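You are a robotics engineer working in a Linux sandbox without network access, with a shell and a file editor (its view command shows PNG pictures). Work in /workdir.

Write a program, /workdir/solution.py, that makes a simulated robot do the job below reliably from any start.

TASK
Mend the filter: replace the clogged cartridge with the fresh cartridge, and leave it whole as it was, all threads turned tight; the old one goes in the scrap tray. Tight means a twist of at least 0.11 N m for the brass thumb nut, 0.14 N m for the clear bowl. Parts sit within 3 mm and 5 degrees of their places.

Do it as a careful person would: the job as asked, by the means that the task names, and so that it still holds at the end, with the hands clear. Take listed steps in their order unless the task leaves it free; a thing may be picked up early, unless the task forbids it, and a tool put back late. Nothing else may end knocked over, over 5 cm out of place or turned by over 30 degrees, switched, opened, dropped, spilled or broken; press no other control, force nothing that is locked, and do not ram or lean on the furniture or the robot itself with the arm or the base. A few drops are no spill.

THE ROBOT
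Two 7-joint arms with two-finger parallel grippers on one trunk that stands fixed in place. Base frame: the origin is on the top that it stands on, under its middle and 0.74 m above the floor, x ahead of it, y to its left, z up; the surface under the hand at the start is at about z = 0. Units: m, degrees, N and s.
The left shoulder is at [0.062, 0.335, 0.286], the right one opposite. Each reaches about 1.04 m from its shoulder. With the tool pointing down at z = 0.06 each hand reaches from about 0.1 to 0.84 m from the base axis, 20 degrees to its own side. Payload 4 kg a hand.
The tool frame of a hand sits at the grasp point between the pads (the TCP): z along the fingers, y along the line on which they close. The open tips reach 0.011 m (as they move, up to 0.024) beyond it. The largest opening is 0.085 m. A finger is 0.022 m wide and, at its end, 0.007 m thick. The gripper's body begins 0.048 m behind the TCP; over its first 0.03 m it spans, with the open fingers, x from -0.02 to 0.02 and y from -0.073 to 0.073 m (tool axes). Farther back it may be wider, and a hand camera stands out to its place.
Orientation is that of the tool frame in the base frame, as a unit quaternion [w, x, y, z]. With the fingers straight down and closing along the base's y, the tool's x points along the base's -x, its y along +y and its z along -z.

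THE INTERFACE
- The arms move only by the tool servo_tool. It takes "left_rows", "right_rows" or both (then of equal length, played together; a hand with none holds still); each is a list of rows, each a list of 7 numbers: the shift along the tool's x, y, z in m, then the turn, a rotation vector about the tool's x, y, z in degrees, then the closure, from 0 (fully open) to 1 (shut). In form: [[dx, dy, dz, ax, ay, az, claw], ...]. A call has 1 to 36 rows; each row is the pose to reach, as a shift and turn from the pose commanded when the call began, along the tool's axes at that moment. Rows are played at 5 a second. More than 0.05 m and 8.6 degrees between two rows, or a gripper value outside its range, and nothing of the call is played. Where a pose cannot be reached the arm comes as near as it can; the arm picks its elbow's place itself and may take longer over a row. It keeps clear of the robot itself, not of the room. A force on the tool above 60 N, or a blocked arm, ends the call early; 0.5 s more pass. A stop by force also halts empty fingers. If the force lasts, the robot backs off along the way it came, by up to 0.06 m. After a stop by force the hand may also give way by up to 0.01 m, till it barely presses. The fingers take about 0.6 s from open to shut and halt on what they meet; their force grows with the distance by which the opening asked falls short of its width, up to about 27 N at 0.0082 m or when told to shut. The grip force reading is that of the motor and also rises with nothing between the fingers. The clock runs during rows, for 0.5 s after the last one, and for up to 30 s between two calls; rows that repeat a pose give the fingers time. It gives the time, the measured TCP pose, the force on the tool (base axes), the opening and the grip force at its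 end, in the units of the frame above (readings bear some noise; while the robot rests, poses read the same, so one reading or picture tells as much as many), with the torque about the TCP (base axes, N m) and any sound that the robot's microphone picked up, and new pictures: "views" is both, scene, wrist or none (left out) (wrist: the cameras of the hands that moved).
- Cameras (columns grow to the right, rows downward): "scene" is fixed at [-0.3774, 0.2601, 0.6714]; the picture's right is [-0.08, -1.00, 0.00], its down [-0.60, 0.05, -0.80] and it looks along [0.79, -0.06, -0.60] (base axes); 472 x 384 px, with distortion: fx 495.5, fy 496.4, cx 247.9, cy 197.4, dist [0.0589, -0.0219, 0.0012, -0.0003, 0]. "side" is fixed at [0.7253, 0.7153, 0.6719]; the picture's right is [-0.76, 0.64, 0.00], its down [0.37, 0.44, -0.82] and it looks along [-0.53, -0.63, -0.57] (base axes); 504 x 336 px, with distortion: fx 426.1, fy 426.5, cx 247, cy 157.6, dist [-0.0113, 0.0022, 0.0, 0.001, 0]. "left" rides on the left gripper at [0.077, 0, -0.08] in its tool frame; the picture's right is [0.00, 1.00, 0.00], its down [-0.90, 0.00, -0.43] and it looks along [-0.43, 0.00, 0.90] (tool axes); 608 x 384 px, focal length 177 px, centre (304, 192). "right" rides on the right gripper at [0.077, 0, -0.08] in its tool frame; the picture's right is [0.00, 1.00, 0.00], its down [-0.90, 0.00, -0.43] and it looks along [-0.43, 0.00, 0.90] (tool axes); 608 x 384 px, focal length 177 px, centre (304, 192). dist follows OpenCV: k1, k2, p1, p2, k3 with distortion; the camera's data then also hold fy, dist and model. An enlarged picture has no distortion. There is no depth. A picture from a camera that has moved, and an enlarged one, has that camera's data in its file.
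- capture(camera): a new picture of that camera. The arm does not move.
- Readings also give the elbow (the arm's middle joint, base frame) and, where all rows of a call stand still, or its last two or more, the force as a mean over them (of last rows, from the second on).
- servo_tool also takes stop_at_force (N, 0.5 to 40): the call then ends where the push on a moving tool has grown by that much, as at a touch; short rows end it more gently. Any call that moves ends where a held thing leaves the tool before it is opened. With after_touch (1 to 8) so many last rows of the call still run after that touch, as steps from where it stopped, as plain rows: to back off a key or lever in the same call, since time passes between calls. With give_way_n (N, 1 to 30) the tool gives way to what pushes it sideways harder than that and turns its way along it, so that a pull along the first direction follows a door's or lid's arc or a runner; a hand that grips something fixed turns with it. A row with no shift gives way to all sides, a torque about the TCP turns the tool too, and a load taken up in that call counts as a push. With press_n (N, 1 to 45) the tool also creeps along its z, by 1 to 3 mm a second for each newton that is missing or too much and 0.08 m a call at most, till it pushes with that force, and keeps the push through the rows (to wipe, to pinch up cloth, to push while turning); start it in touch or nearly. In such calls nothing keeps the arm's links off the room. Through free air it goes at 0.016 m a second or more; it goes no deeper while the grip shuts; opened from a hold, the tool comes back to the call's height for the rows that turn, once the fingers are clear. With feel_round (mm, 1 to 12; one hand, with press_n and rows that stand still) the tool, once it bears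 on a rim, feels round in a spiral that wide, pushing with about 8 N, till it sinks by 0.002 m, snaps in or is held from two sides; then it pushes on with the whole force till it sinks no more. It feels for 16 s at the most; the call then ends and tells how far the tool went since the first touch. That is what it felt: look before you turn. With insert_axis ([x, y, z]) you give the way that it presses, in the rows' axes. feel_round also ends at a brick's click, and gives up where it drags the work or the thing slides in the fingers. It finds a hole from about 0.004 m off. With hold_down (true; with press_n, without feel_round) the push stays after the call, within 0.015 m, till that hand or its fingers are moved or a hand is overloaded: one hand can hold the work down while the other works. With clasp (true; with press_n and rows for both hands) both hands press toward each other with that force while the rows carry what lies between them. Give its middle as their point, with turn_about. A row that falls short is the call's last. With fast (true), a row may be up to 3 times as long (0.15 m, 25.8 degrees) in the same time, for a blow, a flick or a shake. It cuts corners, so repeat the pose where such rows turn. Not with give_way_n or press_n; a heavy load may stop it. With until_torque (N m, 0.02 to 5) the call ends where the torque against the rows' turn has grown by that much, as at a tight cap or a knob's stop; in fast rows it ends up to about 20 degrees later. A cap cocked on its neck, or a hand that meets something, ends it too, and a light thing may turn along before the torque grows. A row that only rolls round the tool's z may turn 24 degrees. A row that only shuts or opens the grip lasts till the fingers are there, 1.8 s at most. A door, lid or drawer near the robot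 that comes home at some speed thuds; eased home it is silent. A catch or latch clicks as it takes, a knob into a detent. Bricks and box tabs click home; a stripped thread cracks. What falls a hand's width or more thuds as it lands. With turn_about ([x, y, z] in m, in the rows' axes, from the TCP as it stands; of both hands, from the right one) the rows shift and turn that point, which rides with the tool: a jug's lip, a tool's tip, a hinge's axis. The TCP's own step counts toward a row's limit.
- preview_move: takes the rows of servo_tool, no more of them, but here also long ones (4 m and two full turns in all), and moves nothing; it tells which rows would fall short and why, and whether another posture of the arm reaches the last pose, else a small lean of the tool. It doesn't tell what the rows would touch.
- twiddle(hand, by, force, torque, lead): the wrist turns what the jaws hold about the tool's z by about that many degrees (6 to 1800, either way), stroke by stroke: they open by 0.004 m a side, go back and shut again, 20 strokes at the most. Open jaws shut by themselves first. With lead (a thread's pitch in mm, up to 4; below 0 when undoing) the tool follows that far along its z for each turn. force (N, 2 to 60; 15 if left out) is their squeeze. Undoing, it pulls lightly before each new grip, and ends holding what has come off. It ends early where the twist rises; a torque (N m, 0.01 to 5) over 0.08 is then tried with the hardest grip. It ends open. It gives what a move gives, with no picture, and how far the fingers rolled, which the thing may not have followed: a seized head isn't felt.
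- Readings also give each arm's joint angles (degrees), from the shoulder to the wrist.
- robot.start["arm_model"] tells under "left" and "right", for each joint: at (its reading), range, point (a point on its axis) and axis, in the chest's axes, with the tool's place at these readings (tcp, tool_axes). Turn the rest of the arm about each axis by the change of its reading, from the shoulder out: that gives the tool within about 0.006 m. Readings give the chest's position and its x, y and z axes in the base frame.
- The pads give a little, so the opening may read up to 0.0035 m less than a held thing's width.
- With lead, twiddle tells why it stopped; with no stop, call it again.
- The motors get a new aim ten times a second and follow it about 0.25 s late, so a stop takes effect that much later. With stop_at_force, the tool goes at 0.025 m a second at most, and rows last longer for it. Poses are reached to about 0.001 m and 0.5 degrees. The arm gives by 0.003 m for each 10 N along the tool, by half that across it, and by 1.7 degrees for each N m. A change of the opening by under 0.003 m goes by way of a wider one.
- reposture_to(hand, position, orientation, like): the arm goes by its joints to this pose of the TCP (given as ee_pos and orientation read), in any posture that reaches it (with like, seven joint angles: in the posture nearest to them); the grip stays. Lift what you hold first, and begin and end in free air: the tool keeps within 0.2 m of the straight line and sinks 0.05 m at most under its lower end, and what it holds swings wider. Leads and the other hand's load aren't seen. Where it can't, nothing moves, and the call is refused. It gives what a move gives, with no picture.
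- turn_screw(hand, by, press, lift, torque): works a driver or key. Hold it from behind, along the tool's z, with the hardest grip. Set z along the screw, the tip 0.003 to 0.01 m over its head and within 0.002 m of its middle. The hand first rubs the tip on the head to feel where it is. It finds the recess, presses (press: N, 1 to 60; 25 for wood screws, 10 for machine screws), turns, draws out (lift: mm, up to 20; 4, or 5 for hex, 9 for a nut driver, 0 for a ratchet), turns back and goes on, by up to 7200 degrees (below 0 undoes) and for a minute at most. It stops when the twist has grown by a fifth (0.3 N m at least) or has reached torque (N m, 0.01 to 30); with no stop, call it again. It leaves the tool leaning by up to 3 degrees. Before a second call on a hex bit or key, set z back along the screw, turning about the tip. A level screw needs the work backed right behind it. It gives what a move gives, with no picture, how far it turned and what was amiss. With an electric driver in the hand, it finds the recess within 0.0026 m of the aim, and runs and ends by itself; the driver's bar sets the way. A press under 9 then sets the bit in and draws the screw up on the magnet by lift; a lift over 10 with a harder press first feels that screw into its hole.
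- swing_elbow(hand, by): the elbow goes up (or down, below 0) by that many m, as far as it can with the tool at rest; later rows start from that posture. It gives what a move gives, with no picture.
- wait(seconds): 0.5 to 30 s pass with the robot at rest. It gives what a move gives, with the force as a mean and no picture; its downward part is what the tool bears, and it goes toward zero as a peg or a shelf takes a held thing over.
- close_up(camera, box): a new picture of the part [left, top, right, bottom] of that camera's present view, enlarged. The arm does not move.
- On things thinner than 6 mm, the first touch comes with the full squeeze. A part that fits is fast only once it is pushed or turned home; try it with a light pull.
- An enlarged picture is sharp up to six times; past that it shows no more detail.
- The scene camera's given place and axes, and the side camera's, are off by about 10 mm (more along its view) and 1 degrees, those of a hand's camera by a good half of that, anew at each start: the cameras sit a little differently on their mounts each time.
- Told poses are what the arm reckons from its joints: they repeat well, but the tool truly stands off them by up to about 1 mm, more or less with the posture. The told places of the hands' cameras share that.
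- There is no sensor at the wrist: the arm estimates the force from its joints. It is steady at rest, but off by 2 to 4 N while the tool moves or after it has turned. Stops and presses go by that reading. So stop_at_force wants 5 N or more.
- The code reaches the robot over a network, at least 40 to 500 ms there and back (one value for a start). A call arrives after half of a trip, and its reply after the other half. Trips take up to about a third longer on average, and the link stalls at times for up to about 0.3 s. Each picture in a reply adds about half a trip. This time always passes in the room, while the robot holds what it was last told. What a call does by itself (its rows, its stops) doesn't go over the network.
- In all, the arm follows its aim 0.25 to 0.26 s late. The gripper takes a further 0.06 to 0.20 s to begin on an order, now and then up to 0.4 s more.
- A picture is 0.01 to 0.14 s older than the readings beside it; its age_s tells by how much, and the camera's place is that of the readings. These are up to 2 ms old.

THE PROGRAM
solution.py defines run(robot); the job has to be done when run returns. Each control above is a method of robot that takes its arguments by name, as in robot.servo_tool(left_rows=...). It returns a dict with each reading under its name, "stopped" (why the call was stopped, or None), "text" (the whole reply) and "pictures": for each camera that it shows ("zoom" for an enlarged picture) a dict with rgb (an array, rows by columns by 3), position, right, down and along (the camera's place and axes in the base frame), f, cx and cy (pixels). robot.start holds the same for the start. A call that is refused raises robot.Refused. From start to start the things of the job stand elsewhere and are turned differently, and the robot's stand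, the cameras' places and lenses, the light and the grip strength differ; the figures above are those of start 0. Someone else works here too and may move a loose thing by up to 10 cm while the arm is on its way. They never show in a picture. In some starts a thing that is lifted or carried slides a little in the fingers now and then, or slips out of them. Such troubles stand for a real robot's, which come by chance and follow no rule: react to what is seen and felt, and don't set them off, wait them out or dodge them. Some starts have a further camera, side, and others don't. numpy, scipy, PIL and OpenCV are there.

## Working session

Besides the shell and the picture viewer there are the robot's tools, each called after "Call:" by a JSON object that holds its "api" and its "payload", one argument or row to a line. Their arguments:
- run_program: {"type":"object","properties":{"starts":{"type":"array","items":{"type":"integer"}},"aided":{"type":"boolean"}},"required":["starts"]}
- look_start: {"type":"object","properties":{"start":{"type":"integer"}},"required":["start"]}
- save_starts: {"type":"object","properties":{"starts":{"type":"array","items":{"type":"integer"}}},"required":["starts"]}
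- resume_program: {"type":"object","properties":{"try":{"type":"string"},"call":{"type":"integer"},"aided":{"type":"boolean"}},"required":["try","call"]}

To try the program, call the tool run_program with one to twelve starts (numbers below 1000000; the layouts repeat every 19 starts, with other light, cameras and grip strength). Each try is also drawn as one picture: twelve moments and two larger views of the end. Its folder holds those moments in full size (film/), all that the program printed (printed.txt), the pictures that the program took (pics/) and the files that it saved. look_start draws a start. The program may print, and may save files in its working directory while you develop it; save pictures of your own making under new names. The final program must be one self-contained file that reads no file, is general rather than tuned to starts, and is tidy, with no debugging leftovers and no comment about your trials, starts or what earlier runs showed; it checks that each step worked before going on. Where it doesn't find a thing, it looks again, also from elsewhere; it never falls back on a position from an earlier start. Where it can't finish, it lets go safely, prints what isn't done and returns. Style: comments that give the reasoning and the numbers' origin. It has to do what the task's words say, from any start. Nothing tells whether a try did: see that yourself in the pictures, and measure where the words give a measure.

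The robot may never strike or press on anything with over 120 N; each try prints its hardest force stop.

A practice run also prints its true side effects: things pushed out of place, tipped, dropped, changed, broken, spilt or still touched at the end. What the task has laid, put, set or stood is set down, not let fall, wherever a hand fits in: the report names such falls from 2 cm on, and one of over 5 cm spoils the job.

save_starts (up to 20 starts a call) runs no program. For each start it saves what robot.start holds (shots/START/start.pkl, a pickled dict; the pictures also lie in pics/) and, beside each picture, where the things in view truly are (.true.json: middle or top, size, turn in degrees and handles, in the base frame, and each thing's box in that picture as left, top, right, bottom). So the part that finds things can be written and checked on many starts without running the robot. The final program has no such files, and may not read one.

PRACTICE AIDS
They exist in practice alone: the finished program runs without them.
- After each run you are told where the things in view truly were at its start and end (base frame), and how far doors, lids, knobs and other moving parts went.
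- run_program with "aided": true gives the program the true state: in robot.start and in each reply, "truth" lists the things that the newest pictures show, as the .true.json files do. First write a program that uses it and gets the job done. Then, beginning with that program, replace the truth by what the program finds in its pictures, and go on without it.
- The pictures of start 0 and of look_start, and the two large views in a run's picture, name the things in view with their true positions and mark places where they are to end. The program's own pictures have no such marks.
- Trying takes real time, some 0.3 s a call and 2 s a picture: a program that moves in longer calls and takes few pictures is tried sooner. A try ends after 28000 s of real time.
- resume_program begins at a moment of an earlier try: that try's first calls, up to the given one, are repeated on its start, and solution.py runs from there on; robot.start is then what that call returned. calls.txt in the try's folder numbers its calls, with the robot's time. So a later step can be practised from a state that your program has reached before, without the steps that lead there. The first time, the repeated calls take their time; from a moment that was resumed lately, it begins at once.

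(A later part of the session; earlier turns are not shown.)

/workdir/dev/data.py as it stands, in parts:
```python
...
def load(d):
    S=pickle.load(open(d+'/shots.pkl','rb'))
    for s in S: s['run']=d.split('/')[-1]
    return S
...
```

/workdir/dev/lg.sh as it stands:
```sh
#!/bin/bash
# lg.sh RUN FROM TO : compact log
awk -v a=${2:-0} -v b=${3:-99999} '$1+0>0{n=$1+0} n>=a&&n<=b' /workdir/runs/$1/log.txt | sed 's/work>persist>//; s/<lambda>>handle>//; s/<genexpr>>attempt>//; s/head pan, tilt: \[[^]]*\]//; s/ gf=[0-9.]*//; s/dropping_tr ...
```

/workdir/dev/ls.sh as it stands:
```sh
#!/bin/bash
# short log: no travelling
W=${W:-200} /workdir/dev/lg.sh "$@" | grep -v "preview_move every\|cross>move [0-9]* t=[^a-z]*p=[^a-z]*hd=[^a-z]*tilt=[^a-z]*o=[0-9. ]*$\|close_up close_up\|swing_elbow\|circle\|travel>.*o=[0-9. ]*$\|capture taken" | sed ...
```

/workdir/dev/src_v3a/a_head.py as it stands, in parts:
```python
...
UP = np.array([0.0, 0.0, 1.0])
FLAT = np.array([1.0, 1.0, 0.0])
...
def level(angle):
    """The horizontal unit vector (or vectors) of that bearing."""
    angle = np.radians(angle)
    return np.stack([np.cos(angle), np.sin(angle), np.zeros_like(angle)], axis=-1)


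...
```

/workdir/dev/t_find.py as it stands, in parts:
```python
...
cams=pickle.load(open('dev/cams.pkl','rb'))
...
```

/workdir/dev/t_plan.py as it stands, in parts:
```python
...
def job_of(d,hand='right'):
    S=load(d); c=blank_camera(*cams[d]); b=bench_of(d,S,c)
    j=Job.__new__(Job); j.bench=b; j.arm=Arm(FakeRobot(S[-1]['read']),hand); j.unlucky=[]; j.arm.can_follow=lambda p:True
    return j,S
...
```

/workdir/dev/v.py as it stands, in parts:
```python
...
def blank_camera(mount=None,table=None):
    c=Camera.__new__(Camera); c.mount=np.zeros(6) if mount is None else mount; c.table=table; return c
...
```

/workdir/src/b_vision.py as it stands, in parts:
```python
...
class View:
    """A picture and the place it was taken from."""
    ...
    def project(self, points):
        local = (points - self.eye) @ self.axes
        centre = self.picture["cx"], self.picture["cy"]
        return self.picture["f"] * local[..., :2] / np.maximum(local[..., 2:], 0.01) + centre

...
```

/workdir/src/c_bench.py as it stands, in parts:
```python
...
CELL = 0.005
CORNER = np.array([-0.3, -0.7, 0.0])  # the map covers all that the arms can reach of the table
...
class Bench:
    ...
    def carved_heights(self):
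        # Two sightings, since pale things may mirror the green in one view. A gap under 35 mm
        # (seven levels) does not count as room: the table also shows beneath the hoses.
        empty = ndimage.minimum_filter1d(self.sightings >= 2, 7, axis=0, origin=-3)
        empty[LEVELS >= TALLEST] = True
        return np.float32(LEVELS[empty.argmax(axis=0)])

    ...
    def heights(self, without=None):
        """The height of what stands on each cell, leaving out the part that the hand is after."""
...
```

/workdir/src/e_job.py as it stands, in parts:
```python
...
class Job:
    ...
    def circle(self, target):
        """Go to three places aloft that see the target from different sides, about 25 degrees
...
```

View /workdir/pics/m.png

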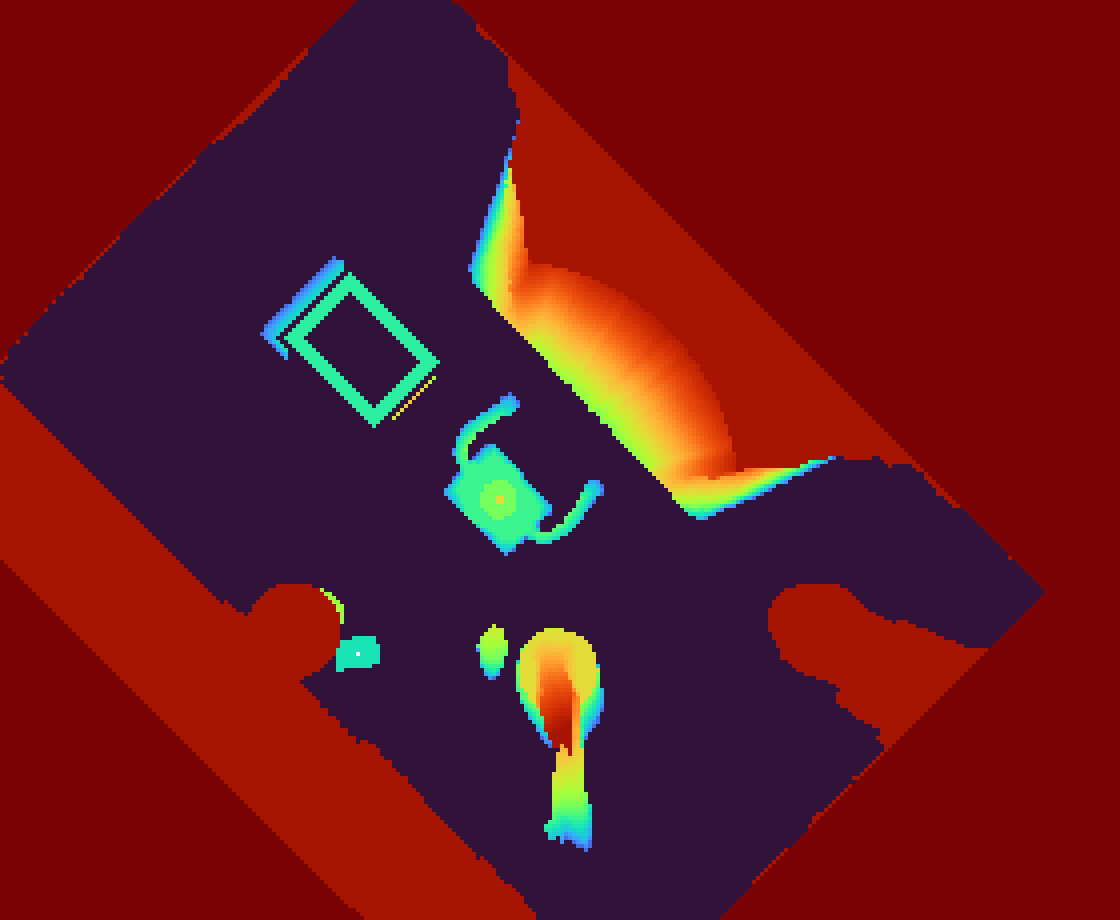

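```bash
cd /workdir; grep -n "^3[89][0-9] \|^[45][0-9][0-9] \|##" runs/017_start28/log.txt >/dev/null; dev/ls.sh 017_start28 300 560 | grep "FIT\|##" | grep -v "FIT locate" | cut -c1-150 | head -120
```

```text
 FIT confirm fresh 0.66 at [ 0.2655 -0.212 0.026 ] ax [0. 0. 1.] moved [ 0.9 -0.4 0. ] ERR [0.5 0. 0. ] tilt 0
 FIT confirm fresh 0.59 at [ 0.2652 -0.212 0.026 ] ax [0. 0. 1.] moved [-0.3 -0.1 0. ] ERR [ 0.2 -0. 0. ] tilt 0
 FIT check_home fresh 0.39 at [ 0.2054 -0.0904 0.0729] ax [0. 0. 1.] moved [ 0.3 -0.6 0.9] ERR [ 0.4 -0.4 0.9] tilt 0
 FIT confirm nut 0.48 at [ 0.1509 -0.2271 0.013 ] ax [-1. 0. 0.] moved [0.8 0.3 0. ] ERR [-0.1 -0.1 0. ] tilt 90
 FIT confirm nut 0.49 at [ 0.1467 -0.227 0.013 ] ax [ 1. -0. -0.] moved [-3.4 0.4 0. ] ERR [-4.3 -0. 0. ] tilt 90
 FIT confirm nut 0.50 at [ 0.1508 -0.2269 0.013 ] ax [-1. 0. 0.] moved [-0.1 0.2 0. ] ERR [-0.2 0.1 0. ] tilt 90
 FIT confirm nut 0.48 at [ 0.1464 -0.2268 0.013 ] ax [ 1. -0. -0.] moved [-4.5 0.2 0. ] ERR [-4.6 0.2 0. ] tilt 90
 FIT check_hold nut 0.49 at [ 0.2424 -0.2349 0.0752] ax [-1. 0. 0.06] moved [ 2. -0.2 1.9] ERR [2.4 0.1 2.2] tilt 90
 FIT check_hold nut 0.49 at [ 0.2426 -0.2349 0.0754] ax [-1. 0. 0.07] moved [ 2.3 -0.1 2.1] ERR [2.6 0.1 2.4] tilt 90
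 FIT confirm nut 0.51 at [ 0.2402 -0.2355 0.013 ] ax [-1. 0. 0.] moved [-0. -0. 0.] ERR [0.2 0.5 0. ] tilt 90
 FIT confirm nut 0.50 at [ 0.2358 -0.2355 0.013 ] ax [ 1. 0. -0.] moved [-4.4 0. 0. ] ERR [-4.2 0.5 0. ] tilt 90
 FIT confirm nut 0.49 at [ 0.2398 -0.2355 0.013 ] ax [-1. 0. 0.] moved [-0.4 0. 0. ] ERR [-0.2 0.5 0. ] tilt 90
 FIT confirm nut 0.48 at [ 0.2357 -0.2355 0.013 ] ax [ 1. 0. -0.] moved [-4.5 0. 0. ] ERR [-4.3 0.5 0. ] tilt 90
 FIT confirm nut 0.49 at [ 0.2401 -0.2355 0.013 ] ax [-1. 0. 0.] moved [ 0.2 -0. 0. ] ERR [0.1 0.5 0. ] tilt 90
 FIT confirm nut 0.49 at [ 0.2357 -0.2355 0.013 ] ax [ 1. 0. -0.] moved [-4.1 0.1 0. ] ERR [-4.3 0.5 0. ] tilt 90
 FIT check_hold nut 0.49 at [ 0.1955 -0.2357 0.0756] ax [-1. -0.01 0.01] moved [ 1.8 -0.2 2. ] ERR [2.5 0.3 2.6] tilt 89
 FIT check_hold nut 0.49 at [ 0.1956 -0.2357 0.0758] ax [-1. -0.01 0.02] moved [ 1.9 -0.2 2.2] ERR [2.6 0.3 2.8] tilt 89
 FIT confirm nut 0.49 at [ 0.1958 -0.2352 0.013 ] ax [-1. 0. 0.] moved [ 0.1 -0.4 0. ] ERR [ 0.8 -0.2 0. ] tilt 90
 FIT confirm nut 0.50 at [ 0.1915 -0.235 0.013 ] ax [ 1. 0. -0.] moved [-4.1 -0.2 0. ] ERR [-3.5 -0. 0. ] tilt 90
 FIT confirm nut 0.49 at [ 0.1957 -0.235 0.013 ] ax [-1. 0. 0.] moved [-0.1 0.2 0. ] ERR [ 0.7 -0. 0. ] tilt 90
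 FIT confirm nut 0.47 at [ 0.1917 -0.235 0.013 ] ax [ 1. 0. -0.] moved [-4.1 0.1 0. ] ERR [-3.3 -0. 0. ] tilt 90
 FIT confirm nut 0.50 at [ 0.1959 -0.2353 0.013 ] ax [-1. 0. 0.] moved [ 0.2 -0.3 0. ] ERR [ 0.9 -0.3 0. ] tilt 90
 FIT confirm nut 0.50 at [ 0.1916 -0.2353 0.013 ] ax [ 1. 0. -0.] moved [-4.1 -0.3 0. ] ERR [-3.4 -0.3 0. ] tilt 90
 FIT check_hold nut 0.48 at [ 0.1968 -0.2352 0.075 ] ax [-1. 0. 0.01] moved [ 1.5 -0.1 1.8] ERR [ 2.8 -0.2 2. ] tilt 90
 FIT check_hold nut 0.48 at [ 0.1969 -0.2352 0.0752] ax [-1. 0. 0.02] moved [ 1.7 -0.1 2. ] ERR [ 2.9 -0.2 2.2] tilt 90
 FIT confirm nut 0.50 at [ 0.1936 -0.2354 0.013 ] ax [-1. 0. 0.] moved [-0.6 -0.6 0. ] ERR [ 0.6 -0.4 0. ] tilt 90
 FIT confirm nut 0.50 at [ 0.1894 -0.2353 0.013 ] ax [ 1. 0. -0.] moved [-4.8 -0.5 0. ] ERR [-3.6 -0.3 0. ] tilt 90
 FIT confirm nut 0.50 at [ 0.1935 -0.2353 0.013 ] ax [-1. 0. 0.] moved [-0.1 0.1 0. ] ERR [ 0.5 -0.3 0. ] tilt 90
 FIT confirm nut 0.48 at [ 0.1895 -0.2353 0.013 ] ax [ 1. 0. -0.] moved [-4.1 0. 0. ] ERR [-3.5 -0.3 0. ] tilt 90
 FIT confirm nut 0.50 at [ 0.1935 -0.2353 0.013 ] ax [-1. 0. 0.] moved [-0. 0. 0.] ERR [ 0.5 -0.3 0. ] tilt 90
 FIT confirm nut 0.50 at [ 0.1892 -0.2353 0.013 ] ax [ 1. 0. -0.] moved [-4.3 -0. 0. ] ERR [-3.8 -0.3 0. ] tilt 90
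 FIT check_hold nut 0.49 at [ 0.1972 -0.235 0.0753] ax [-1. 0. 0.01] moved [1.8 0.3 1.8] ERR [2.2 0. 2.3] tilt 90
 FIT check_hold nut 0.49 at [ 0.1973 -0.235 0.0754] ax [-1. 0. 0.02] moved [2. 0.3 1.9] ERR [2.3 0. 2.4] tilt 90
 FIT confirm nut 0.49 at [ 0.1947 -0.2352 0.013 ] ax [-1. 0. 0.] moved [ 0.4 -0.1 0. ] ERR [ 0.7 -0.2 0. ] tilt 90
 FIT confirm nut 0.50 at [ 0.1905 -0.2352 0.013 ] ax [ 1. 0. -0.] moved [-3.8 -0.1 0. ] ERR [-3.5 -0.2 0. ] tilt 90
 FIT confirm nut 0.49 at [ 0.1943 -0.2352 0.013 ] ax [-1. 0. 0.] moved [-0.4 -0. 0. ] ERR [ 0.3 -0.2 0. ] tilt 90
 FIT confirm nut 0.47 at [ 0.1902 -0.2354 0.013 ] ax [ 1. 0. -0.] moved [-4.5 -0.2 0. ] ERR [-3.8 -0.4 0. ] tilt 90
 FIT confirm nut 0.51 at [ 0.1948 -0.2353 0.013 ] ax [-1. 0. 0.] moved [ 0.5 -0.1 0. ] ERR [ 0.8 -0.3 0. ] tilt 90
 FIT confirm nut 0.50 at [ 0.1905 -0.2352 0.013 ] ax [ 1. 0. -0.] moved [-3.7 -0. 0. ] ERR [-3.5 -0.2 0. ] tilt 90
## screw the nut tight: it does not sit square in the fingers
 FIT check_hold nut 0.48 at [ 0.1966 -0.2348 0.0743] ax [-1. -0. 0.01] moved [0.8 0.1 1.8] ERR [2.6 0.2 2.3] tilt 90
 FIT check_hold nut 0.48 at [ 0.1966 -0.2348 0.0742] ax [-1. -0. 0.01] moved [0.8 0.1 1.8] ERR [2.6 0.2 2.2] tilt 90
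 FIT confirm nut 0.50 at [ 0.1944 -0.2344 0.013 ] ax [-1. 0. 0.] moved [-0.9 0. 0. ] ERR [0.4 0.6 0. ] tilt 90
 FIT confirm nut 0.50 at [ 0.1902 -0.2343 0.013 ] ax [ 1. 0. -0.] moved [-5.1 0.1 0. ] ERR [-3.8 0.7 0. ] tilt 90
 FIT confirm nut 0.49 at [ 0.1937 -0.234 0.013 ] ax [-1. 0. 0.] moved [-0.7 0.4 0. ] ERR [-0.3 1. 0. ] tilt 90
 FIT confirm nut 0.43 at [ 0.1897 -0.2341 0.013 ] ax [ 1. 0. -0.] moved [-4.7 0.2 0. ] ERR [-4.3 0.9 0. ] tilt 90
 FIT confirm nut 0.50 at [ 0.1942 -0.2341 0.013 ] ax [-1. 0. 0.] moved [ 0.5 -0.1 0. ] ERR [0.2 0.9 0. ] tilt 90
 FIT confirm nut 0.46 at [ 0.1903 -0.2344 0.013 ] ax [ 1. 0. -0.] moved [-3.5 -0.4 0. ] ERR [-3.7 0.6 0. ] tilt 90
 FIT check_hold nut 0.45 at [ 0.1962 -0.2348 0.075 ] ax [-1. 0. -0.08] moved [1.7 0.2 1.7] ERR [2.2 0.2 2. ] tilt 90
 FIT check_hold nut 0.45 at [ 0.1961 -0.2347 0.0749] ax [-1. 0. -0.08] moved [1.6 0.2 1.6] ERR [2.1 0.3 1.9] tilt 90
 FIT confirm nut 0.51 at [ 0.1949 -0.2352 0.013 ] ax [-1. 0. 0.] moved [ 0.3 -0.2 0. ] ERR [-0.1 -0.2 0. ] tilt 90
 FIT confirm nut 0.44 at [ 0.191 -0.2353 0.013 ] ax [ 1. 0. -0.] moved [-3.6 -0.3 0. ] ERR [-4. -0.3 0. ] tilt 90
 FIT confirm nut 0.50 at [ 0.1946 -0.2351 0.013 ] ax [-1. 0. 0.] moved [-0.3 0.1 0. ] ERR [-0.4 -0.1 0. ] tilt 90
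 FIT confirm nut 0.43 at [ 0.1906 -0.2351 0.013 ] ax [ 1. 0. -0.] moved [-4.4 0. 0. ] ERR [-4.4 -0.1 0. ] tilt 90
 FIT confirm nut 0.50 at [ 0.1948 -0.2351 0.013 ] ax [-1. 0. 0.] moved [0.2 0. 0. ] ERR [-0.2 -0.1 0. ] tilt 90
 FIT confirm nut 0.46 at [ 0.1909 -0.2353 0.013 ] ax [ 1. 0. -0.] moved [-3.7 -0.2 0. ] ERR [-4.1 -0.3 0. ] tilt 90
 FIT check_hold nut 0.43 at [ 0.1953 -0.2347 0.0738] ax [-1. 0.01 -0.08] moved [1.2 0. 0.4] ERR [1.3 0.3 0.8] tilt 90
 FIT check_hold nut 0.43 at [ 0.1954 -0.2346 0.074 ] ax [-1. 0.01 -0.08] moved [1.3 0.1 0.6] ERR [1.4 0.4 1. ] tilt 90
 FIT confirm nut 0.51 at [ 0.195 -0.2354 0.013 ] ax [-1. 0. 0.] moved [-0.1 -0.1 0. ] ERR [-0. 0.6 0. ] tilt 90
 FIT confirm nut 0.44 at [ 0.191 -0.2357 0.013 ] ax [ 1. 0. -0.] moved [-4.1 -0.3 0. ] ERR [-4. 0.3 0. ] tilt 90
 FIT confirm nut 0.50 at [ 0.1949 -0.2358 0.013 ] ax [-1. 0. 0.] moved [-0.1 -0.4 0. ] ERR [-0.1 0.2 0. ] tilt 90
 FIT confirm nut 0.43 at [ 0.1909 -0.2359 0.013 ] ax [ 1. 0. -0.] moved [-4.1 -0.4 0. ] ERR [-4.1 0.1 0. ] tilt 90
 FIT confirm nut 0.50 at [ 0.1953 -0.2359 0.013 ] ax [-1. 0. 0.] moved [ 0.4 -0.1 0. ] ERR [0.3 0.1 0. ] tilt 90
 FIT confirm nut 0.46 at [ 0.1913 -0.236 0.013 ] ax [ 1. 0. -0.] moved [-3.6 -0.2 0. ] ERR [-3.7 0. 0. ] tilt 90
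 FIT check_hold nut 0.44 at [ 0.1958 -0.235 0.0741] ax [-1. -0.01 -0.07] moved [ 1.3 -0.1 1.1] ERR [ 1.8 -0. 1.1] tilt 90
 FIT check_hold nut 0.44 at [ 0.1958 -0.235 0.0742] ax [-1. -0.01 -0.08] moved [ 1.3 -0. 1.2] ERR [1.8 0. 1.2] tilt 90
 FIT confirm nut 0.51 at [ 0.1949 -0.2352 0.013 ] ax [-1. 0. 0.] moved [-0.4 -0.1 0. ] ERR [-0.1 0.8 0. ] tilt 90
 FIT confirm nut 0.45 at [ 0.1908 -0.2353 0.013 ] ax [ 1. 0. -0.] moved [-4.5 -0.2 0. ] ERR [-4.2 0.7 0. ] tilt 90
 FIT confirm nut 0.50 at [ 0.1947 -0.2351 0.013 ] ax [-1. 0. 0.] moved [-0.1 0.1 0. ] ERR [-0.3 0.9 0. ] tilt 90
 FIT confirm nut 0.43 at [ 0.1907 -0.2352 0.013 ] ax [ 1. 0. -0.] moved [-4.1 -0.1 0. ] ERR [-4.3 0.8 0. ] tilt 90
 FIT confirm nut 0.50 at [ 0.1953 -0.235 0.013 ] ax [-1. 0. 0.] moved [0.5 0.1 0. ] ERR [0.3 1. 0. ] tilt 90
 FIT confirm nut 0.47 at [ 0.1913 -0.2351 0.013 ] ax [ 1. 0. -0.] moved [-3.4 0. 0. ] ERR [-3.7 0.9 0. ] tilt 90
 FIT check_hold nut 0.44 at [ 0.1959 -0.2353 0.0739] ax [-1. 0. -0.08] moved [ 0.8 -0.1 1.3] ERR [1.9 0.7 1.9] tilt 90
 FIT check_hold nut 0.44 at [ 0.1959 -0.2353 0.0739] ax [-1. 0. -0.08] moved [ 0.8 -0.1 1.3] ERR [1.9 0.7 1.9] tilt 90
 FIT confirm nut 0.51 at [ 0.1946 -0.2348 0.013 ] ax [-1. 0. 0.] moved [-0.6 -0.1 0. ] ERR [0.6 0.2 0. ] tilt 90
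 FIT confirm nut 0.44 at [ 0.1906 -0.2348 0.013 ] ax [ 1. 0. -0.] moved [-4.6 -0.1 0. ] ERR [-3.4 0.2 0. ] tilt 90
 FIT confirm nut 0.50 at [ 0.1944 -0.2348 0.013 ] ax [-1. 0. 0.] moved [-0.1 0. 0. ] ERR [0.4 0.2 0. ] tilt 90
 FIT confirm nut 0.43 at [ 0.1904 -0.2349 0.013 ] ax [ 1. 0. -0.] moved [-4.1 -0.1 0. ] ERR [-3.6 0.1 0. ] tilt 90
 FIT confirm nut 0.50 at [ 0.1945 -0.2348 0.013 ] ax [-1. 0. 0.] moved [ 0.1 -0. 0. ] ERR [0.5 0.2 0. ] tilt 90
 FIT confirm nut 0.46 at [ 0.1906 -0.2348 0.013 ] ax [ 1. 0. -0.] moved [-3.8 -0. 0. ] ERR [-3.4 0.2 0. ] tilt 90
## screw the nut tight: it does not sit square in the fingers
 FIT check_hold nut 0.44 at [ 0.196 -0.2347 0.0739] ax [-1. 0. -0.07] moved [1.4 0.2 1.1] ERR [2. 0.3 1.9] tilt 90
 FIT check_hold nut 0.44 at [ 0.1959 -0.2347 0.0739] ax [-1. 0. -0.08] moved [1.4 0.3 1.1] ERR [1.9 0.3 1.9] tilt 90
 FIT confirm nut 0.51 at [ 0.1958 -0.2346 0.013 ] ax [-1. 0. 0.] moved [0.3 0.1 0. ] ERR [0.8 0.4 0. ] tilt 90
 FIT confirm nut 0.45 at [ 0.1917 -0.2347 0.013 ] ax [ 1. 0. -0.] moved [-3.7 -0. 0. ] ERR [-3.3 0.3 0. ] tilt 90
 FIT confirm nut 0.48 at [ 0.1955 -0.2345 0.013 ] ax [-1. 0. 0.] moved [-0.2 0.1 0. ] ERR [0.5 0.5 0. ] tilt 90
 FIT confirm nut 0.43 at [ 0.1914 -0.2348 0.013 ] ax [ 1. 0. -0.] moved [-4.4 -0.2 0. ] ERR [-3.6 0.2 0. ] tilt 90
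 FIT confirm nut 0.52 at [ 0.1955 -0.2349 0.013 ] ax [-1. 0. 0.] moved [-0.1 -0.4 0. ] ERR [0.5 0.1 0. ] tilt 90
 FIT confirm nut 0.49 at [ 0.1914 -0.2349 0.013 ] ax [ 1. 0. -0.] moved [-4.1 -0.4 0. ] ERR [-3.6 0.1 0. ] tilt 90
 FIT check_hold nut 0.47 at [0.1374 0.021 0.0755] ax [ 0.94 0.34 -0.05] moved [1.9 0.6 2.8] ERR [1.4 1. 2.5] tilt 90
 FIT check_hold nut 0.47 at [0.1377 0.0211 0.0761] ax [ 0.94 0.34 -0.06] moved [2.2 0.7 3.4] ERR [1.7 1.1 3.1] tilt 90
 FIT confirm nut 0.52 at [0.1348 0.0198 0.013 ] ax [0.94 0.34 0. ] moved [-0.3 0.1 0. ] ERR [-0.2 0.8 0. ] tilt 90
 FIT confirm nut 0.46 at [0.1386 0.0212 0.013 ] ax [-0.94 -0.34 -0. ] moved [3.6 1.5 0. ] ERR [3.6 2.2 0. ] tilt 90
 FIT confirm nut 0.55 at [0.1354 0.0195 0.013 ] ax [0.94 0.34 0. ] moved [ 0.6 -0.4 0. ] ERR [0.4 0.5 0. ] tilt 90
 FIT confirm nut 0.55 at [0.1391 0.0208 0.013 ] ax [-0.94 -0.34 -0. ] moved [4.4 1. 0. ] ERR [4.1 1.8 0. ] tilt 90
 FIT confirm nut 0.54 at [0.1353 0.0194 0.013 ] ax [0.94 0.34 0. ] moved [-0.1 -0.1 0. ] ERR [0.3 0.4 0. ] tilt 90
 FIT confirm nut 0.54 at [0.1391 0.0208 0.013 ] ax [-0.94 -0.34 -0. ] moved [3.7 1.3 0. ] ERR [4.1 1.8 0. ] tilt 90
```

```bash
cd /workdir; Q=1 W=330 dev/lg.sh 017_start28 335 375 | grep -v "FIT\|close_up" | sed 's/ F=\[[^]]*\]//; s/screw_on>lower_onto_filter>//; s/attempt>//'
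```

```text
335 put_aside>touch_down 21 {'stop_at_force': 6} t=541.6 p=[0.24 -0.2355 0.0293] hd=-0 tilt=4.8 o=0.0252 q=[78 56 18 71 -23 58 -55] row 9: TOUCH
336 put_aside>let_go>release>open_to 1 t=542.8 p=[0.2401 -0.2355 0.0293] hd=-0 tilt=4.8 o=0.044 q=[78 56 18 71 -23 58 -55] 
337 put_aside>let_go>move 4 t=544.2 p=[0.2442 -0.2349 0.0776] hd=-0 tilt=5.1 o=0.044 q=[78 53 18 68 -21 64 -57] 
339 pick_up>plan_grasp>choose>can_follow preview_move every row is in reach
340 pick_up>travel>rise>move 3 t=546.6 p=[0.2438 -0.2355 0.1177] hd=-0 tilt=4.8 o=0.044 q=[78 50 19 67 -20 68 -58] 
341 pick_up>travel>cross>move 1 t=547.5 p=[0.2383 -0.235 0.1192] hd=0 tilt=0.2 o=0.044 q=[82 49 21 69 -17 65 -61] 
342 pick_up>travel>move 1 t=548.3 p=[0.2381 -0.2355 0.1081] hd=-0 tilt=0.2 o=0.044 q=[82 49 20 70 -17 64 -60] 
343 pick_up>open_to 1 t=549.2 p=[0.2379 -0.2358 0.1083] hd=-0 tilt=0.2 o=0.044 q=[82 49 20 70 -17 64 -61] 
345 pick_up>creep>move 10 {'stop_at_force': 10} t=552.3 p=[0.2383 -0.2351 0.0595] hd=0 tilt=0.2 o=0.044 q=[82 53 20 72 -18 58 -60] 
347 pick_up 7 {'stop_at_force': 10} t=555.0 p=[0.238 -0.2357 0.0289] hd=-0 tilt=0.2 o=0.044 q=[82 55 19 73 -19 54 -60] 
348 pick_up>grip>open_to 1 t=556.2 p=[0.2381 -0.2359 0.0292] hd=-0 tilt=0.2 o=0.0252 q=[82 55 19 73 -19 54 -60] 
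349 put_aside>plan_spot>choose>can_follow preview_move every row is in reach
350 put_aside>travel>rise>move 4 t=558.8 p=[0.2378 -0.2352 0.0938] hd=-0 tilt=0.2 o=0.0252 q=[83 50 21 71 -18 62 -60] 
351 put_aside>travel>cross>move 3 t=560.0 p=[0.1944 -0.2354 0.0991] hd=-0 tilt=0.3 o=0.0252 q=[88 48 21 74 -18 61 -64] 
352 put_aside>travel>move 1 t=560.9 p=[0.1919 -0.2356 0.0898] hd=0 tilt=0.4 o=0.0252 q=[87 49 21 74 -18 60 -64] 
354 put_aside>touch_down 10 {'stop_at_force': 10} t=564.0 p=[0.1935 -0.2353 0.041] hd=-0 tilt=0.5 o=0.0252 q=[87 53 20 76 -19 54 -64] 
355 put_aside>touch_down 21 {'stop_at_force': 6} t=566.5 p=[0.1936 -0.2348 0.029] hd=0 tilt=0.5 o=0.0252 q=[87 54 19 77 -19 52 -63] row 9: TOUCH
356 put_aside>let_go>release>open_to 1 t=567.7 p=[0.1936 -0.2348 0.0289] hd=0 tilt=0.5 o=0.044 q=[87 54 19 77 -19 52 -63] 
357 put_aside>let_go>move 4 t=569.1 p=[0.1931 -0.2354 0.077] hd=0 tilt=0.5 o=0.044 q=[87 50 20 75 -18 58 -64] 
359 pick_up>plan_grasp>choose>can_follow preview_move every row is in reach
360 pick_up>travel>rise>move 3 t=571.5 p=[0.1929 -0.2352 0.1174] hd=-0 tilt=0.5 o=0.044 q=[88 47 21 73 -16 63 -65] 
361 pick_up>travel>cross>move 1 t=572.3 p=[0.1941 -0.235 0.1186] hd=0 tilt=0.2 o=0.044 q=[87 47 20 72 -17 64 -65] 
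362 pick_up>travel>move 1 t=573.1 p=[0.1934 -0.2352 0.1094] hd=0 tilt=0.1 o=0.044 q=[87 48 20 73 -17 62 -65] 
363 pick_up>open_to 1 t=573.9 p=[0.1935 -0.2353 0.1096] hd=0 tilt=0.1 o=0.044 q=[87 48 20 73 -17 62 -65] 
365 pick_up>creep>move 11 {'stop_at_force': 10} t=577.2 p=[0.1935 -0.2348 0.0587] hd=0 tilt=0.1 o=0.044 q=[86 52 19 76 -18 56 -64] 
367 pick_up 6 {'stop_at_force': 10} t=579.6 p=[0.194 -0.2357 0.0289] hd=0 tilt=0.4 o=0.044 q=[86 54 18 77 -19 52 -63] 
368 pick_up>grip>open_to 1 t=581.4 p=[0.194 -0.2359 0.0294] hd=0 tilt=0.4 o=0.0248 q=[86 54 18 77 -19 52 -63] 
369 put_aside>plan_spot>choose>can_follow preview_move every row is in reach
370 put_aside>travel>rise>move 4 t=584.0 p=[0.1935 -0.2358 0.0941] hd=0 tilt=0.1 o=0.0248 q=[87 49 19 74 -17 60 -65] 
371 put_aside>travel>cross>move 1 t=584.8 p=[0.1937 -0.2351 0.099] hd=0 tilt=0.1 o=0.0248 q=[87 48 19 74 -16 61 -65] 
372 put_aside>travel>move 1 t=585.6 p=[0.1934 -0.235 0.0896] hd=0 tilt=0.4 o=0.0248 q=[86 49 19 75 -17 59 -65] 
374 put_aside>touch_down 10 {'stop_at_force': 10} t=588.8 p=[0.1929 -0.2347 0.0413] hd=-0 tilt=0.6 o=0.0248 q=[86 53 19 76 -19 55 -63] 
375 put_aside>touch_down 21 {'stop_at_force': 6} t=591.2 p=[0.1923 -0.2347 0.0291] hd=0 tilt=0.4 o=0.0248 q=[86 54 19 77 -19 52 -63] row 9: TOUCH
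```

```bash
cd /workdir; f(){ n=$(grep -B30 -m${3:-1} "$2" runs/$1/log.txt | grep -o "^[0-9]* " | tail -1); echo "=== $1 $2 ($n)"; Q=1 W=300 dev/lg.sh $1 $((n-${4:-4})) $((n+1)) | sed 's/ F=\[[^]]*\]//; s/attempt>//' | grep -v close_up; }; f 017_start25 "fell short"; f 017_start23 "did not come to rest"; f 017_start19 "bowl tight: it is no longer"; f 017_start22 "no longer" 1 6; f 017_start27 "did not come to rest" 1 3; cat > dev/moved.py <<'EOF'
import sys,pickle,numpy as np,glob
for d in sorted(glob.glob(f'/workdir/runs/{sys.argv[1]}*')):
    S=pickle.load(open(d+'/shots.pkl','rb'))
    for name in ('leaflet','scrap tray'):
        p=None
        for s in S:
            t=s['truth'].get(name)
            if t is None: continue
            c=np.array(t['centre'])
            if p is not None and np.linalg.norm(c-p)>0.002: print(d[14:],name,'calls',n,s['n'],np.round(1000*(c-p)),s['where'][-50:])
            p=c;n=s['n']
EOF
python3 dev/moved.py 017
```

```text
=== 017_start25 fell short (63 )
59 put_aside>dropping_travel>open_to 1 t=101.3 p=[0.2061 0.1112 0.1532] hd=-154 tilt=0.7 o=0.0421 q=[50 35 -33 96 23 56 114] 
## take off the clear bowl: stress: still between the fingers
60 find>open_to 1 t=104.6 p=[0.2058 0.1118 0.1575] hd=-154 tilt=0.5 o=0.085 q=[50 34 -34 95 22 57 115] 
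61 find>circle>choose>can_follow preview_move every row is in reach
62 find>circle>travel>cross>raise_elbow swing_elbow {'by': 0.3} t=106.7 p=[0.2059 0.1119 0.1575] hd=-154 tilt=0.2 o=0.085 q=[56 32 -23 95 15 56 121] right hand out of reach approached as far as the arm can: row 1
63 find>circle>travel>cross>move 5 t=108.4 p=[0.2306 0.1248 0.1949] hd=168 tilt=0.3 o=0.085 q=[60 31 -15 88 9 63 91] 
## take off the clear bowl: the arm fell short of its aim
64 find>open_to 1 t=109.3 p=[0.2305 0.1247 0.1948] hd=168 tilt=0.3 o=0.085 q=[60 31 -15 88 9 63 91] 
=== 017_start23 did not come to rest (63 )
59 put_aside>travel>cross>move 4 t=123.9 p=[0.1611 0.1468 0.1317] hd=111 tilt=0.2 o=0.0527 q=[81 34 4 93 -3 53 35] 
60 put_aside>travel>cross>move 4 t=125.7 p=[0.1351 0.1704 0.1293] hd=80 tilt=0.1 o=0.0527 q=[88 37 11 89 -8 55 6] 
61 put_aside>travel>move 1 t=126.8 p=[0.1352 0.1693 0.1224] hd=80 tilt=0.1 o=0.0527 q=[88 37 11 90 -9 54 6] 
62 put_aside>touch_down 10 {'stop_at_force': 10} t=129.8 p=[0.1348 0.17 0.0771] hd=80 tilt=0.1 o=0.0524 q=[88 41 10 92 -9 47 6] 
63 put_aside>touch_down 36 {'stop_at_force': 6} t=131.6 p=[0.1349 0.17 0.077] hd=80 tilt=0.4 o=0.0524 q=[87 41 10 92 -9 47 6] row 3: TOUCH
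## take off the clear bowl: it did not come to rest on the table
64 get_rid>comes_off>nudge 1 t=132.9 p=[0.1343 0.17 0.0821] hd=80 tilt=0.3 o=0.0524 q=[88 41 10 92 -9 48 6] 
=== 017_start19 bowl tight: it is no longer ( )
## STRESS steps [0 2]
1 park_idle_arm>rise>move 6 t=1.9 p=[0.4239 0.5588 0.4505] hd=-180 tilt=0.0 o=0.0853 q=[-14 18 30 60 -9 104 -140] 
=== 017_start22 no longer ( )
## STRESS steps [0 1]
1 park_idle_arm>rise>move 5 t=1.6 p=[0.405 0.4387 0.4498] hd=-180 tilt=0.0 o=0.0852 q=[9 7 32 73 -4 100 -158] 
=== 017_start27 did not come to rest (265 )
262 put_in_tray>look_for_tray>circle>choose>can_follow preview_move every row is in reach
263 put_in_tray>look_for_tray>circle>travel>cross>move 6 t=424.4 p=[0.2006 0.153 0.3409] hd=152 tilt=0.3 o=0.0328 q=[82 27 15 66 -7 88 84] 
264 put_in_tray>look_for_tray>circle>travel>cross>move 5 t=425.9 p=[0.2154 0.0595 0.3388] hd=180 tilt=0.2 o=0.0328 q=[77 15 12 84 -3 82 115] 
265 put_in_tray>look_for_tray>picture capture taken
## put the clogged in the scrap tray: it did not come to rest in the tray
266 get_rid>comes_off>nudge 1 t=427.1 p=[0.2153 0.0599 0.3444] hd=180 tilt=0.2 o=0.0328 q=[77 15 12 83 -3 83 115] 
017_start25 scrap tray calls 197 247 [ 0. 15.  0.] work>persist>attempt><lambda>>handle>find>picture
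017_start28 leaflet calls 183 188 [16. -1.  0.] attempt><lambda>>handle>put_aside>confirm>close_up
017_start36 leaflet calls 278 283 [23. -3.  0.] ew_on>lower_onto_filter>put_aside>confirm>close_up
```

```bash
cd /workdir; g(){ echo "=== $@"; Q=1 W=330 dev/lg.sh $1 $2 $3 | sed 's/attempt>//' | grep -v "close_up\|FIT locate"; }; g 017_start28 181 189; g 017_start36 277 284; g 017_start25 63 66;  dev/ls.sh 017_start27 215 300 | grep -v "FIT locate" | cut -c1-170; grep -B3 "no longer" runs/017_start22/log.txt runs/017_start19/log.txt | cut -c1-220
```

```text
=== 017_start28 181 189
181 put_aside>travel>cross>move 5 t=339.2 p=[0.1703 -0.2206 0.1771] hd=-180 tilt=59.9 F=[-0.4 -0.2 0.3] o=0.0256 q=[48 67 -23 49 -30 97 122] 
182 put_aside>travel>move 5 t=340.9 p=[0.1695 -0.2198 0.0803] hd=180 tilt=60.1 F=[-1.8 -0.2 1.8] o=0.0256 q=[48 76 -23 49 -27 92 128] 
 FIT check_hold nut 0.53 at [ 0.1504 -0.2197 0.0756] ax [-1. 0. -0.09] moved [1.2 0.1 2.9] ERR [0.4 0.3 2.6] tilt 91
 FIT check_hold nut 0.53 at [ 0.1505 -0.2197 0.0758] ax [-1. 0. -0.09] moved [1.3 0.1 3.1] ERR [0.5 0.3 2.8] tilt 91
184 put_aside>touch_down 10 {'stop_at_force': 10} t=344.0 p=[0.1702 -0.2194 0.0325] hd=180 tilt=60.0 F=[-0.2 1.7 -0.4] o=0.0256 q=[48 81 -22 46 -26 90 129] 
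185 put_aside>touch_down 17 {'stop_at_force': 6} t=346.6 p=[0.1704 -0.2201 0.0219] hd=180 tilt=60.1 F=[0.8 -0.7 0.9] o=0.0256 q=[48 82 -22 46 -26 90 130] row 9: TOUCH
186 put_aside>let_go>release>open_to 1 t=347.8 p=[0.1704 -0.2201 0.0218] hd=180 tilt=60.1 F=[0.9 -0.9 -0.3] o=0.0444 q=[48 82 -22 46 -26 90 130] 
187 put_aside>let_go>move 4 t=349.2 p=[0.2125 -0.2197 0.0463] hd=180 tilt=60.1 F=[-1.1 -1.7 -0.8] o=0.0444 q=[47 83 -22 37 -25 98 128] 
 FIT confirm nut 0.49 at [ 0.1501 -0.2274 0.013 ] ax [-1. 0. 0.] moved [-0.1 -7.3 0. ] ERR [-0.9 -0.4 0. ] tilt 90
 FIT confirm nut 0.48 at [ 0.1456 -0.2274 0.013 ] ax [ 1. -0. -0.] moved [-4.5 -7.3 0. ] ERR [-5.4 -0.4 0. ] tilt 90
189 pick_up>plan_grasp>choose>lift_off>rise>move 8 t=352.1 p=[0.2121 -0.2202 0.196] hd=180 tilt=50.1 F=[0.6 -0.4 -2.3] o=0.0444 q=[48 64 -23 43 -23 100 118] 
=== 017_start36 277 284
277 screw_on>lower_onto_filter>put_aside>travel>move 4 t=506.8 p=[0.1247 -0.1897 0.0809] hd=-180 tilt=60.0 F=[2.2 0.2 2.7] o=0.0255 q=[48 69 -20 66 -31 82 133] 
 FIT check_hold nut 0.45 at [ 0.1068 -0.1897 0.0773] ax [-1. -0. -0.09] moved [2.3 0. 5.1] ERR [1.8 0.3 5.3] tilt 90
 FIT check_hold nut 0.46 at [ 0.1073 -0.1897 0.078 ] ax [-1. -0. -0.08] moved [2.8 0.1 5.8] ERR [2.3 0.3 6. ] tilt 90
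279 screw_on>lower_onto_filter>put_aside>touch_down 10 {'stop_at_force': 10} t=510.2 p=[0.1244 -0.1901 0.0329] hd=-180 tilt=60.2 F=[-0.5 0.2 0.7] o=0.0255 q=[49 74 -19 64 -31 81 136] 
280 screw_on>lower_onto_filter>put_aside>touch_down 17 {'stop_at_force': 6} t=512.4 p=[0.1245 -0.1911 0.025] hd=179 tilt=59.7 F=[-0.2 -2.3 -1.2] o=0.0255 q=[49 75 -19 62 -31 81 136] row 8: TOUCH
281 screw_on>lower_onto_filter>put_aside>let_go>release>open_to 1 t=513.8 p=[0.1243 -0.1908 0.0257] hd=179 tilt=60.2 F=[0.6 -3.6 -1.8] o=0.0448 q=[49 75 -19 62 -31 81 136] 
282 screw_on>lower_onto_filter>put_aside>let_go>move 4 t=515.4 p=[0.1674 -0.1902 0.05] hd=180 tilt=59.7 F=[-2.1 -0.2 -1.6] o=0.0448 q=[47 75 -19 56 -29 88 134] 
 FIT confirm nut 0.46 at [ 0.1045 -0.1903 0.013 ] ax [-1. 0. 0.] moved [0.1 0.5 0. ] ERR [-1.5 -0.3 0. ] tilt 90
 FIT confirm nut 0.45 at [ 0.1001 -0.1904 0.013 ] ax [ 1. -0. -0.] moved [-4.2 0.5 0. ] ERR [-5.9 -0.4 0. ] tilt 90
284 screw_on>lower_onto_filter>pick_up>plan_grasp>choose>lift_off>rise>move 7 t=518.4 p=[0.1673 -0.1902 0.1738] hd=180 tilt=60.1 F=[-0.1 0.2 -2.2] o=0.0448 q=[46 64 -20 58 -31 95 127] 
=== 017_start25 63 66
63 find>circle>travel>cross>move 5 t=108.4 p=[0.2306 0.1248 0.1949] hd=168 tilt=0.3 F=[1.9 0.0 1.2] o=0.085 q=[60 31 -15 88 9 63 91] 
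## take off the clear bowl: the arm fell short of its aim
64 find>open_to 1 t=109.3 p=[0.2305 0.1247 0.1948] hd=168 tilt=0.3 F=[2.0 0.0 1.3] o=0.085 q=[60 31 -15 88 9 63 91] 
65 find>circle>choose>can_follow preview_move every row is in reach
66 find>circle>travel>cross>move 5 t=111.5 p=[0.2621 0.0983 0.2355] hd=129 tilt=0.3 F=[1.2 -0.8 0.7] o=0.085 q=[62 26 -4 87 2 67 63] 
## put the clogged in the scrap tray: it did not come to rest in the tray
266 attempt>get_rid>comes_off>nudge 1 p=[0.2153 0.0599 0.3444] hd=180 tilt=0.2 o=0.0328 
273 attempt>get_rid>put_aside>touch_down 10 f10 p=[0.219 -0.1073 0.0409] hd=40 tilt=5.0 o=0.0328 
274 attempt>get_rid>put_aside>touch_down 21 f6 p=[0.219 -0.1066 0.0276] hd=40 tilt=5.0 o=0.0328 row 10: TOUCH
275 attempt>get_rid>put_aside>let_go>release>open_to 1 p=[0.219 -0.1067 0.0276] hd=40 tilt=5.0 o=0.0525 
276 attempt>get_rid>put_aside>let_go>move 4 p=[0.223 -0.1033 0.0811] hd=40 tilt=4.8 o=0.0525 
 FIT confirm clogged 0.73 at [ 0.2108 -0.1134 0.017 ] ax [0.77 0.64 0. ] moved [1.4 1.4 0. ] ERR [0.8 0.6 1. ] tilt 90
283 attempt>pick_up>open_to 1 p=[0.2549 -0.0768 0.0966] hd=40 tilt=30.0 o=0.0525 
 FIT confirm clogged 0.76 at [ 0.2107 -0.1134 0.017 ] ax [0.77 0.64 0. ] moved [-0. -0. 0.] ERR [0.7 0.6 1. ] tilt 90
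285 attempt>pick_up>creep>move 9 f10 p=[0.2379 -0.0897 0.0587] hd=40 tilt=30.2 o=0.0525 
 FIT confirm clogged 0.76 at [ 0.2109 -0.1132 0.017 ] ax [0.77 0.64 0. ] moved [0.2 0.3 0. ] ERR [0.9 0.8 1. ] tilt 90
287 attempt>pick_up 8 f10 p=[0.2257 -0.102 0.0272] hd=40 tilt=30.0 o=0.0525 
288 attempt>pick_up>grip>open_to 1 p=[0.2255 -0.1018 0.0274] hd=40 tilt=29.8 o=0.0328 
289 attempt>put_in_tray>plan_tray_spot>choose>lift_off>rise>move 4 p=[0.2253 -0.1014 0.0928] hd=40 tilt=29.5 o=0.0328 
298 attempt>put_in_tray>touch_down 10 f10 p=[0.3192 0.3602 0.0678] hd=45 tilt=30.1 o=0.0328 
299 attempt>put_in_tray>touch_down 34 f6 p=[0.32 0.3608 0.0565] hd=45 tilt=30.1 o=0.0328 row 10: TOUCH
runs/017_start22/log.txt-103 work>persist>attempt><lambda>>handle>pick_up>open_to 1  t=145.1 p=[0.1464, 0.2379, 0.118] hd=-63 tilt=5.0 F=[0.0, -0.8, 0.9] o=0.0712 gf=0.0 q=[91, 44, 20, 80, -21, 56, -128] el=[0.06, -0.04,
runs/017_start22/log.txt-104 work>persist>attempt><lambda>>handle>pick_up>confirm>close_up close_up  
runs/017_start22/log.txt-   FIT confirm clear bowl 0.01 at [0.1464 0.2323 0.0265] ax [-0.46  0.89  0.  ] moved [-0.6 -4.7  0. ] ERR [-41.6 -66.7  -0.5] tilt 91
runs/017_start22/log.txt:## take off the clear bowl: it is no longer where it was
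--
runs/017_start19/log.txt-245 work>persist>attempt><lambda>>handle>pick_up>open_to 1  t=500.5 p=[0.0847, 0.1153, 0.1294] hd=140 tilt=0.4 F=[0.1, -0.6, -1.7] o=0.0524 gf=0.1 q=[90, 30, 4, 102, -3, 48, 55] el=[0.07, -0.12, 
runs/017_start19/log.txt-246 work>persist>attempt><lambda>>handle>pick_up>confirm>close_up close_up  
runs/017_start19/log.txt-   FIT confirm fresh cartridge 0.00 at [0.0863 0.1134 0.026 ] ax [0. 0. 1.] moved [ 1.3 -1.6  0. ] ERR [63.3 30.4  9. ] tilt 90
runs/017_start19/log.txt:## put the fresh cartridge on the filter: it is no longer where it was
--
runs/017_start19/log.txt-492 work>persist>attempt><lambda>>handle>screw_on>lower_onto_filter>pick_up>creep>move 7 {'stop_at_force': 10} t=1026.5 p=[0.1637, 0.2004, 0.1112] hd=80 tilt=0.2 F=[-0.7, 0.1, 1.3] o=0.0712 gf=0.
runs/017_start19/log.txt-493 work>persist>attempt><lambda>>handle>screw_on>lower_onto_filter>pick_up>confirm>close_up close_up  
runs/017_start19/log.txt-   FIT confirm clear bowl 0.01 at [0.1536 0.1933 0.0405] ax [0. 0. 1.] moved [-9.6 -6.7  0. ] ERR [-40.4 -68.7  -0.5] tilt 0
runs/017_start19/log.txt:## screw the clear bowl tight: it is no longer where it was
```

```bash
cd /workdir; cat > /tmp/t.py <<'EOF'
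import sys; sys.path.insert(0,'/workdir/dev')
from t_plan import *
ims=[]
for d,h in (('runs/017_start36','left'),('runs/017_start26','right')):
    j,S=job_of(d,h); T=[s for s in S if 'leaflet' in s['truth']][0]['truth']['leaflet']; print(T)
    c=np.array(T['centre'])*FLAT; yaw=T.get('turn',T.get('yaw')); 
    back=-level(float(yaw-90)) if False else level(float(yaw+90)); side=level(float(yaw))
    H=j.bench.carved_heights(); H2=j.bench.heights()
    for off in (0,.15):
        P=c+np.outer(np.arange(-.12,.121,.02),back)+off*side; ij=np.rint((P-CORNER)/CELL).astype(int)
        print(np.round(H[ij[:,0],ij[:,1]],2)); print(np.round(H2[ij[:,0],ij[:,1]],2))
    cam=blank_camera(*cams[d])
    for s in [s for s in S if 'survey' in s['where'] and not s['zoom']][:4][1:3]:
        v=View(pic(s),cam); im=v.rgb[...,::-1].copy()
        for a in (-.21,.21):
            for b,z,col in ((-.0965,0,(0,0,255)),(.0965,.265,(255,0,0)),(0,.265,(0,255,255)),(.0965,0,(255,0,255))):
                cv2.circle(im,tuple(int(x) for x in v.project(c+a*side+b*back+z*UP)),3,col,-1)
        ims.append(im)
S=load('runs/017_start27'); I=[s for s in S if s['where'].endswith('look_for_tray>picture')]
ims+= [pic(I[0])['rgb'][...,::-1],pic(I[4])['rgb'][...,::-1]]
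cv2.imwrite('pics/m.png',np.vstack([np.hstack(ims[i:i+2]) for i in (0,2,4)]))
EOF
OMP_NUM_THREADS=1 python3 /tmp/t.py
```

```text
{'name': 'leaflet', 'centre': [0.454, -0.171, 0.133], 'size': [0.42, 0.193, 0.265], 'yaw': -108.0, 'tilt': 0, 'foot_top_z': [0.0, 0.265]}
[0.   0.27 0.27 0.27 0.27 0.27 0.27 0.27 0.27 0.27 0.27 0.27 0.27]
[0.   0.08 0.1  0.13 0.16 0.19 0.22 0.24 0.27 0.27 0.27  inf  inf]
[0.   0.14 0.18 0.2  0.27 0.27 0.27 0.27 0.27 0.27 0.27 0.27 0.27]
[0.   0.14 0.17 0.2  0.23 0.27 0.27 0.27 0.27 0.27 0.27  inf  inf]
{'name': 'leaflet', 'centre': [0.418, -0.106, 0.133], 'size': [0.42, 0.193, 0.265], 'yaw': -137.0, 'tilt': 0, 'foot_top_z': [0.0, 0.265]}
[0.   0.27 0.27 0.27 0.27 0.27 0.27 0.27 0.27 0.27 0.27 0.27 0.27]
[0.   0.07 0.1  0.12 0.15 0.18 0.21 0.24 0.27 0.27 0.27 0.27 0.27]
[0.   0.14 0.18 0.27 0.27 0.27 0.27 0.27 0.27 0.27 0.27 0.27 0.27]
[0.   0.12 0.15 0.17 0.18 0.2  0.23 0.27 0.27 0.27 0.27 0.27 0.27]
```

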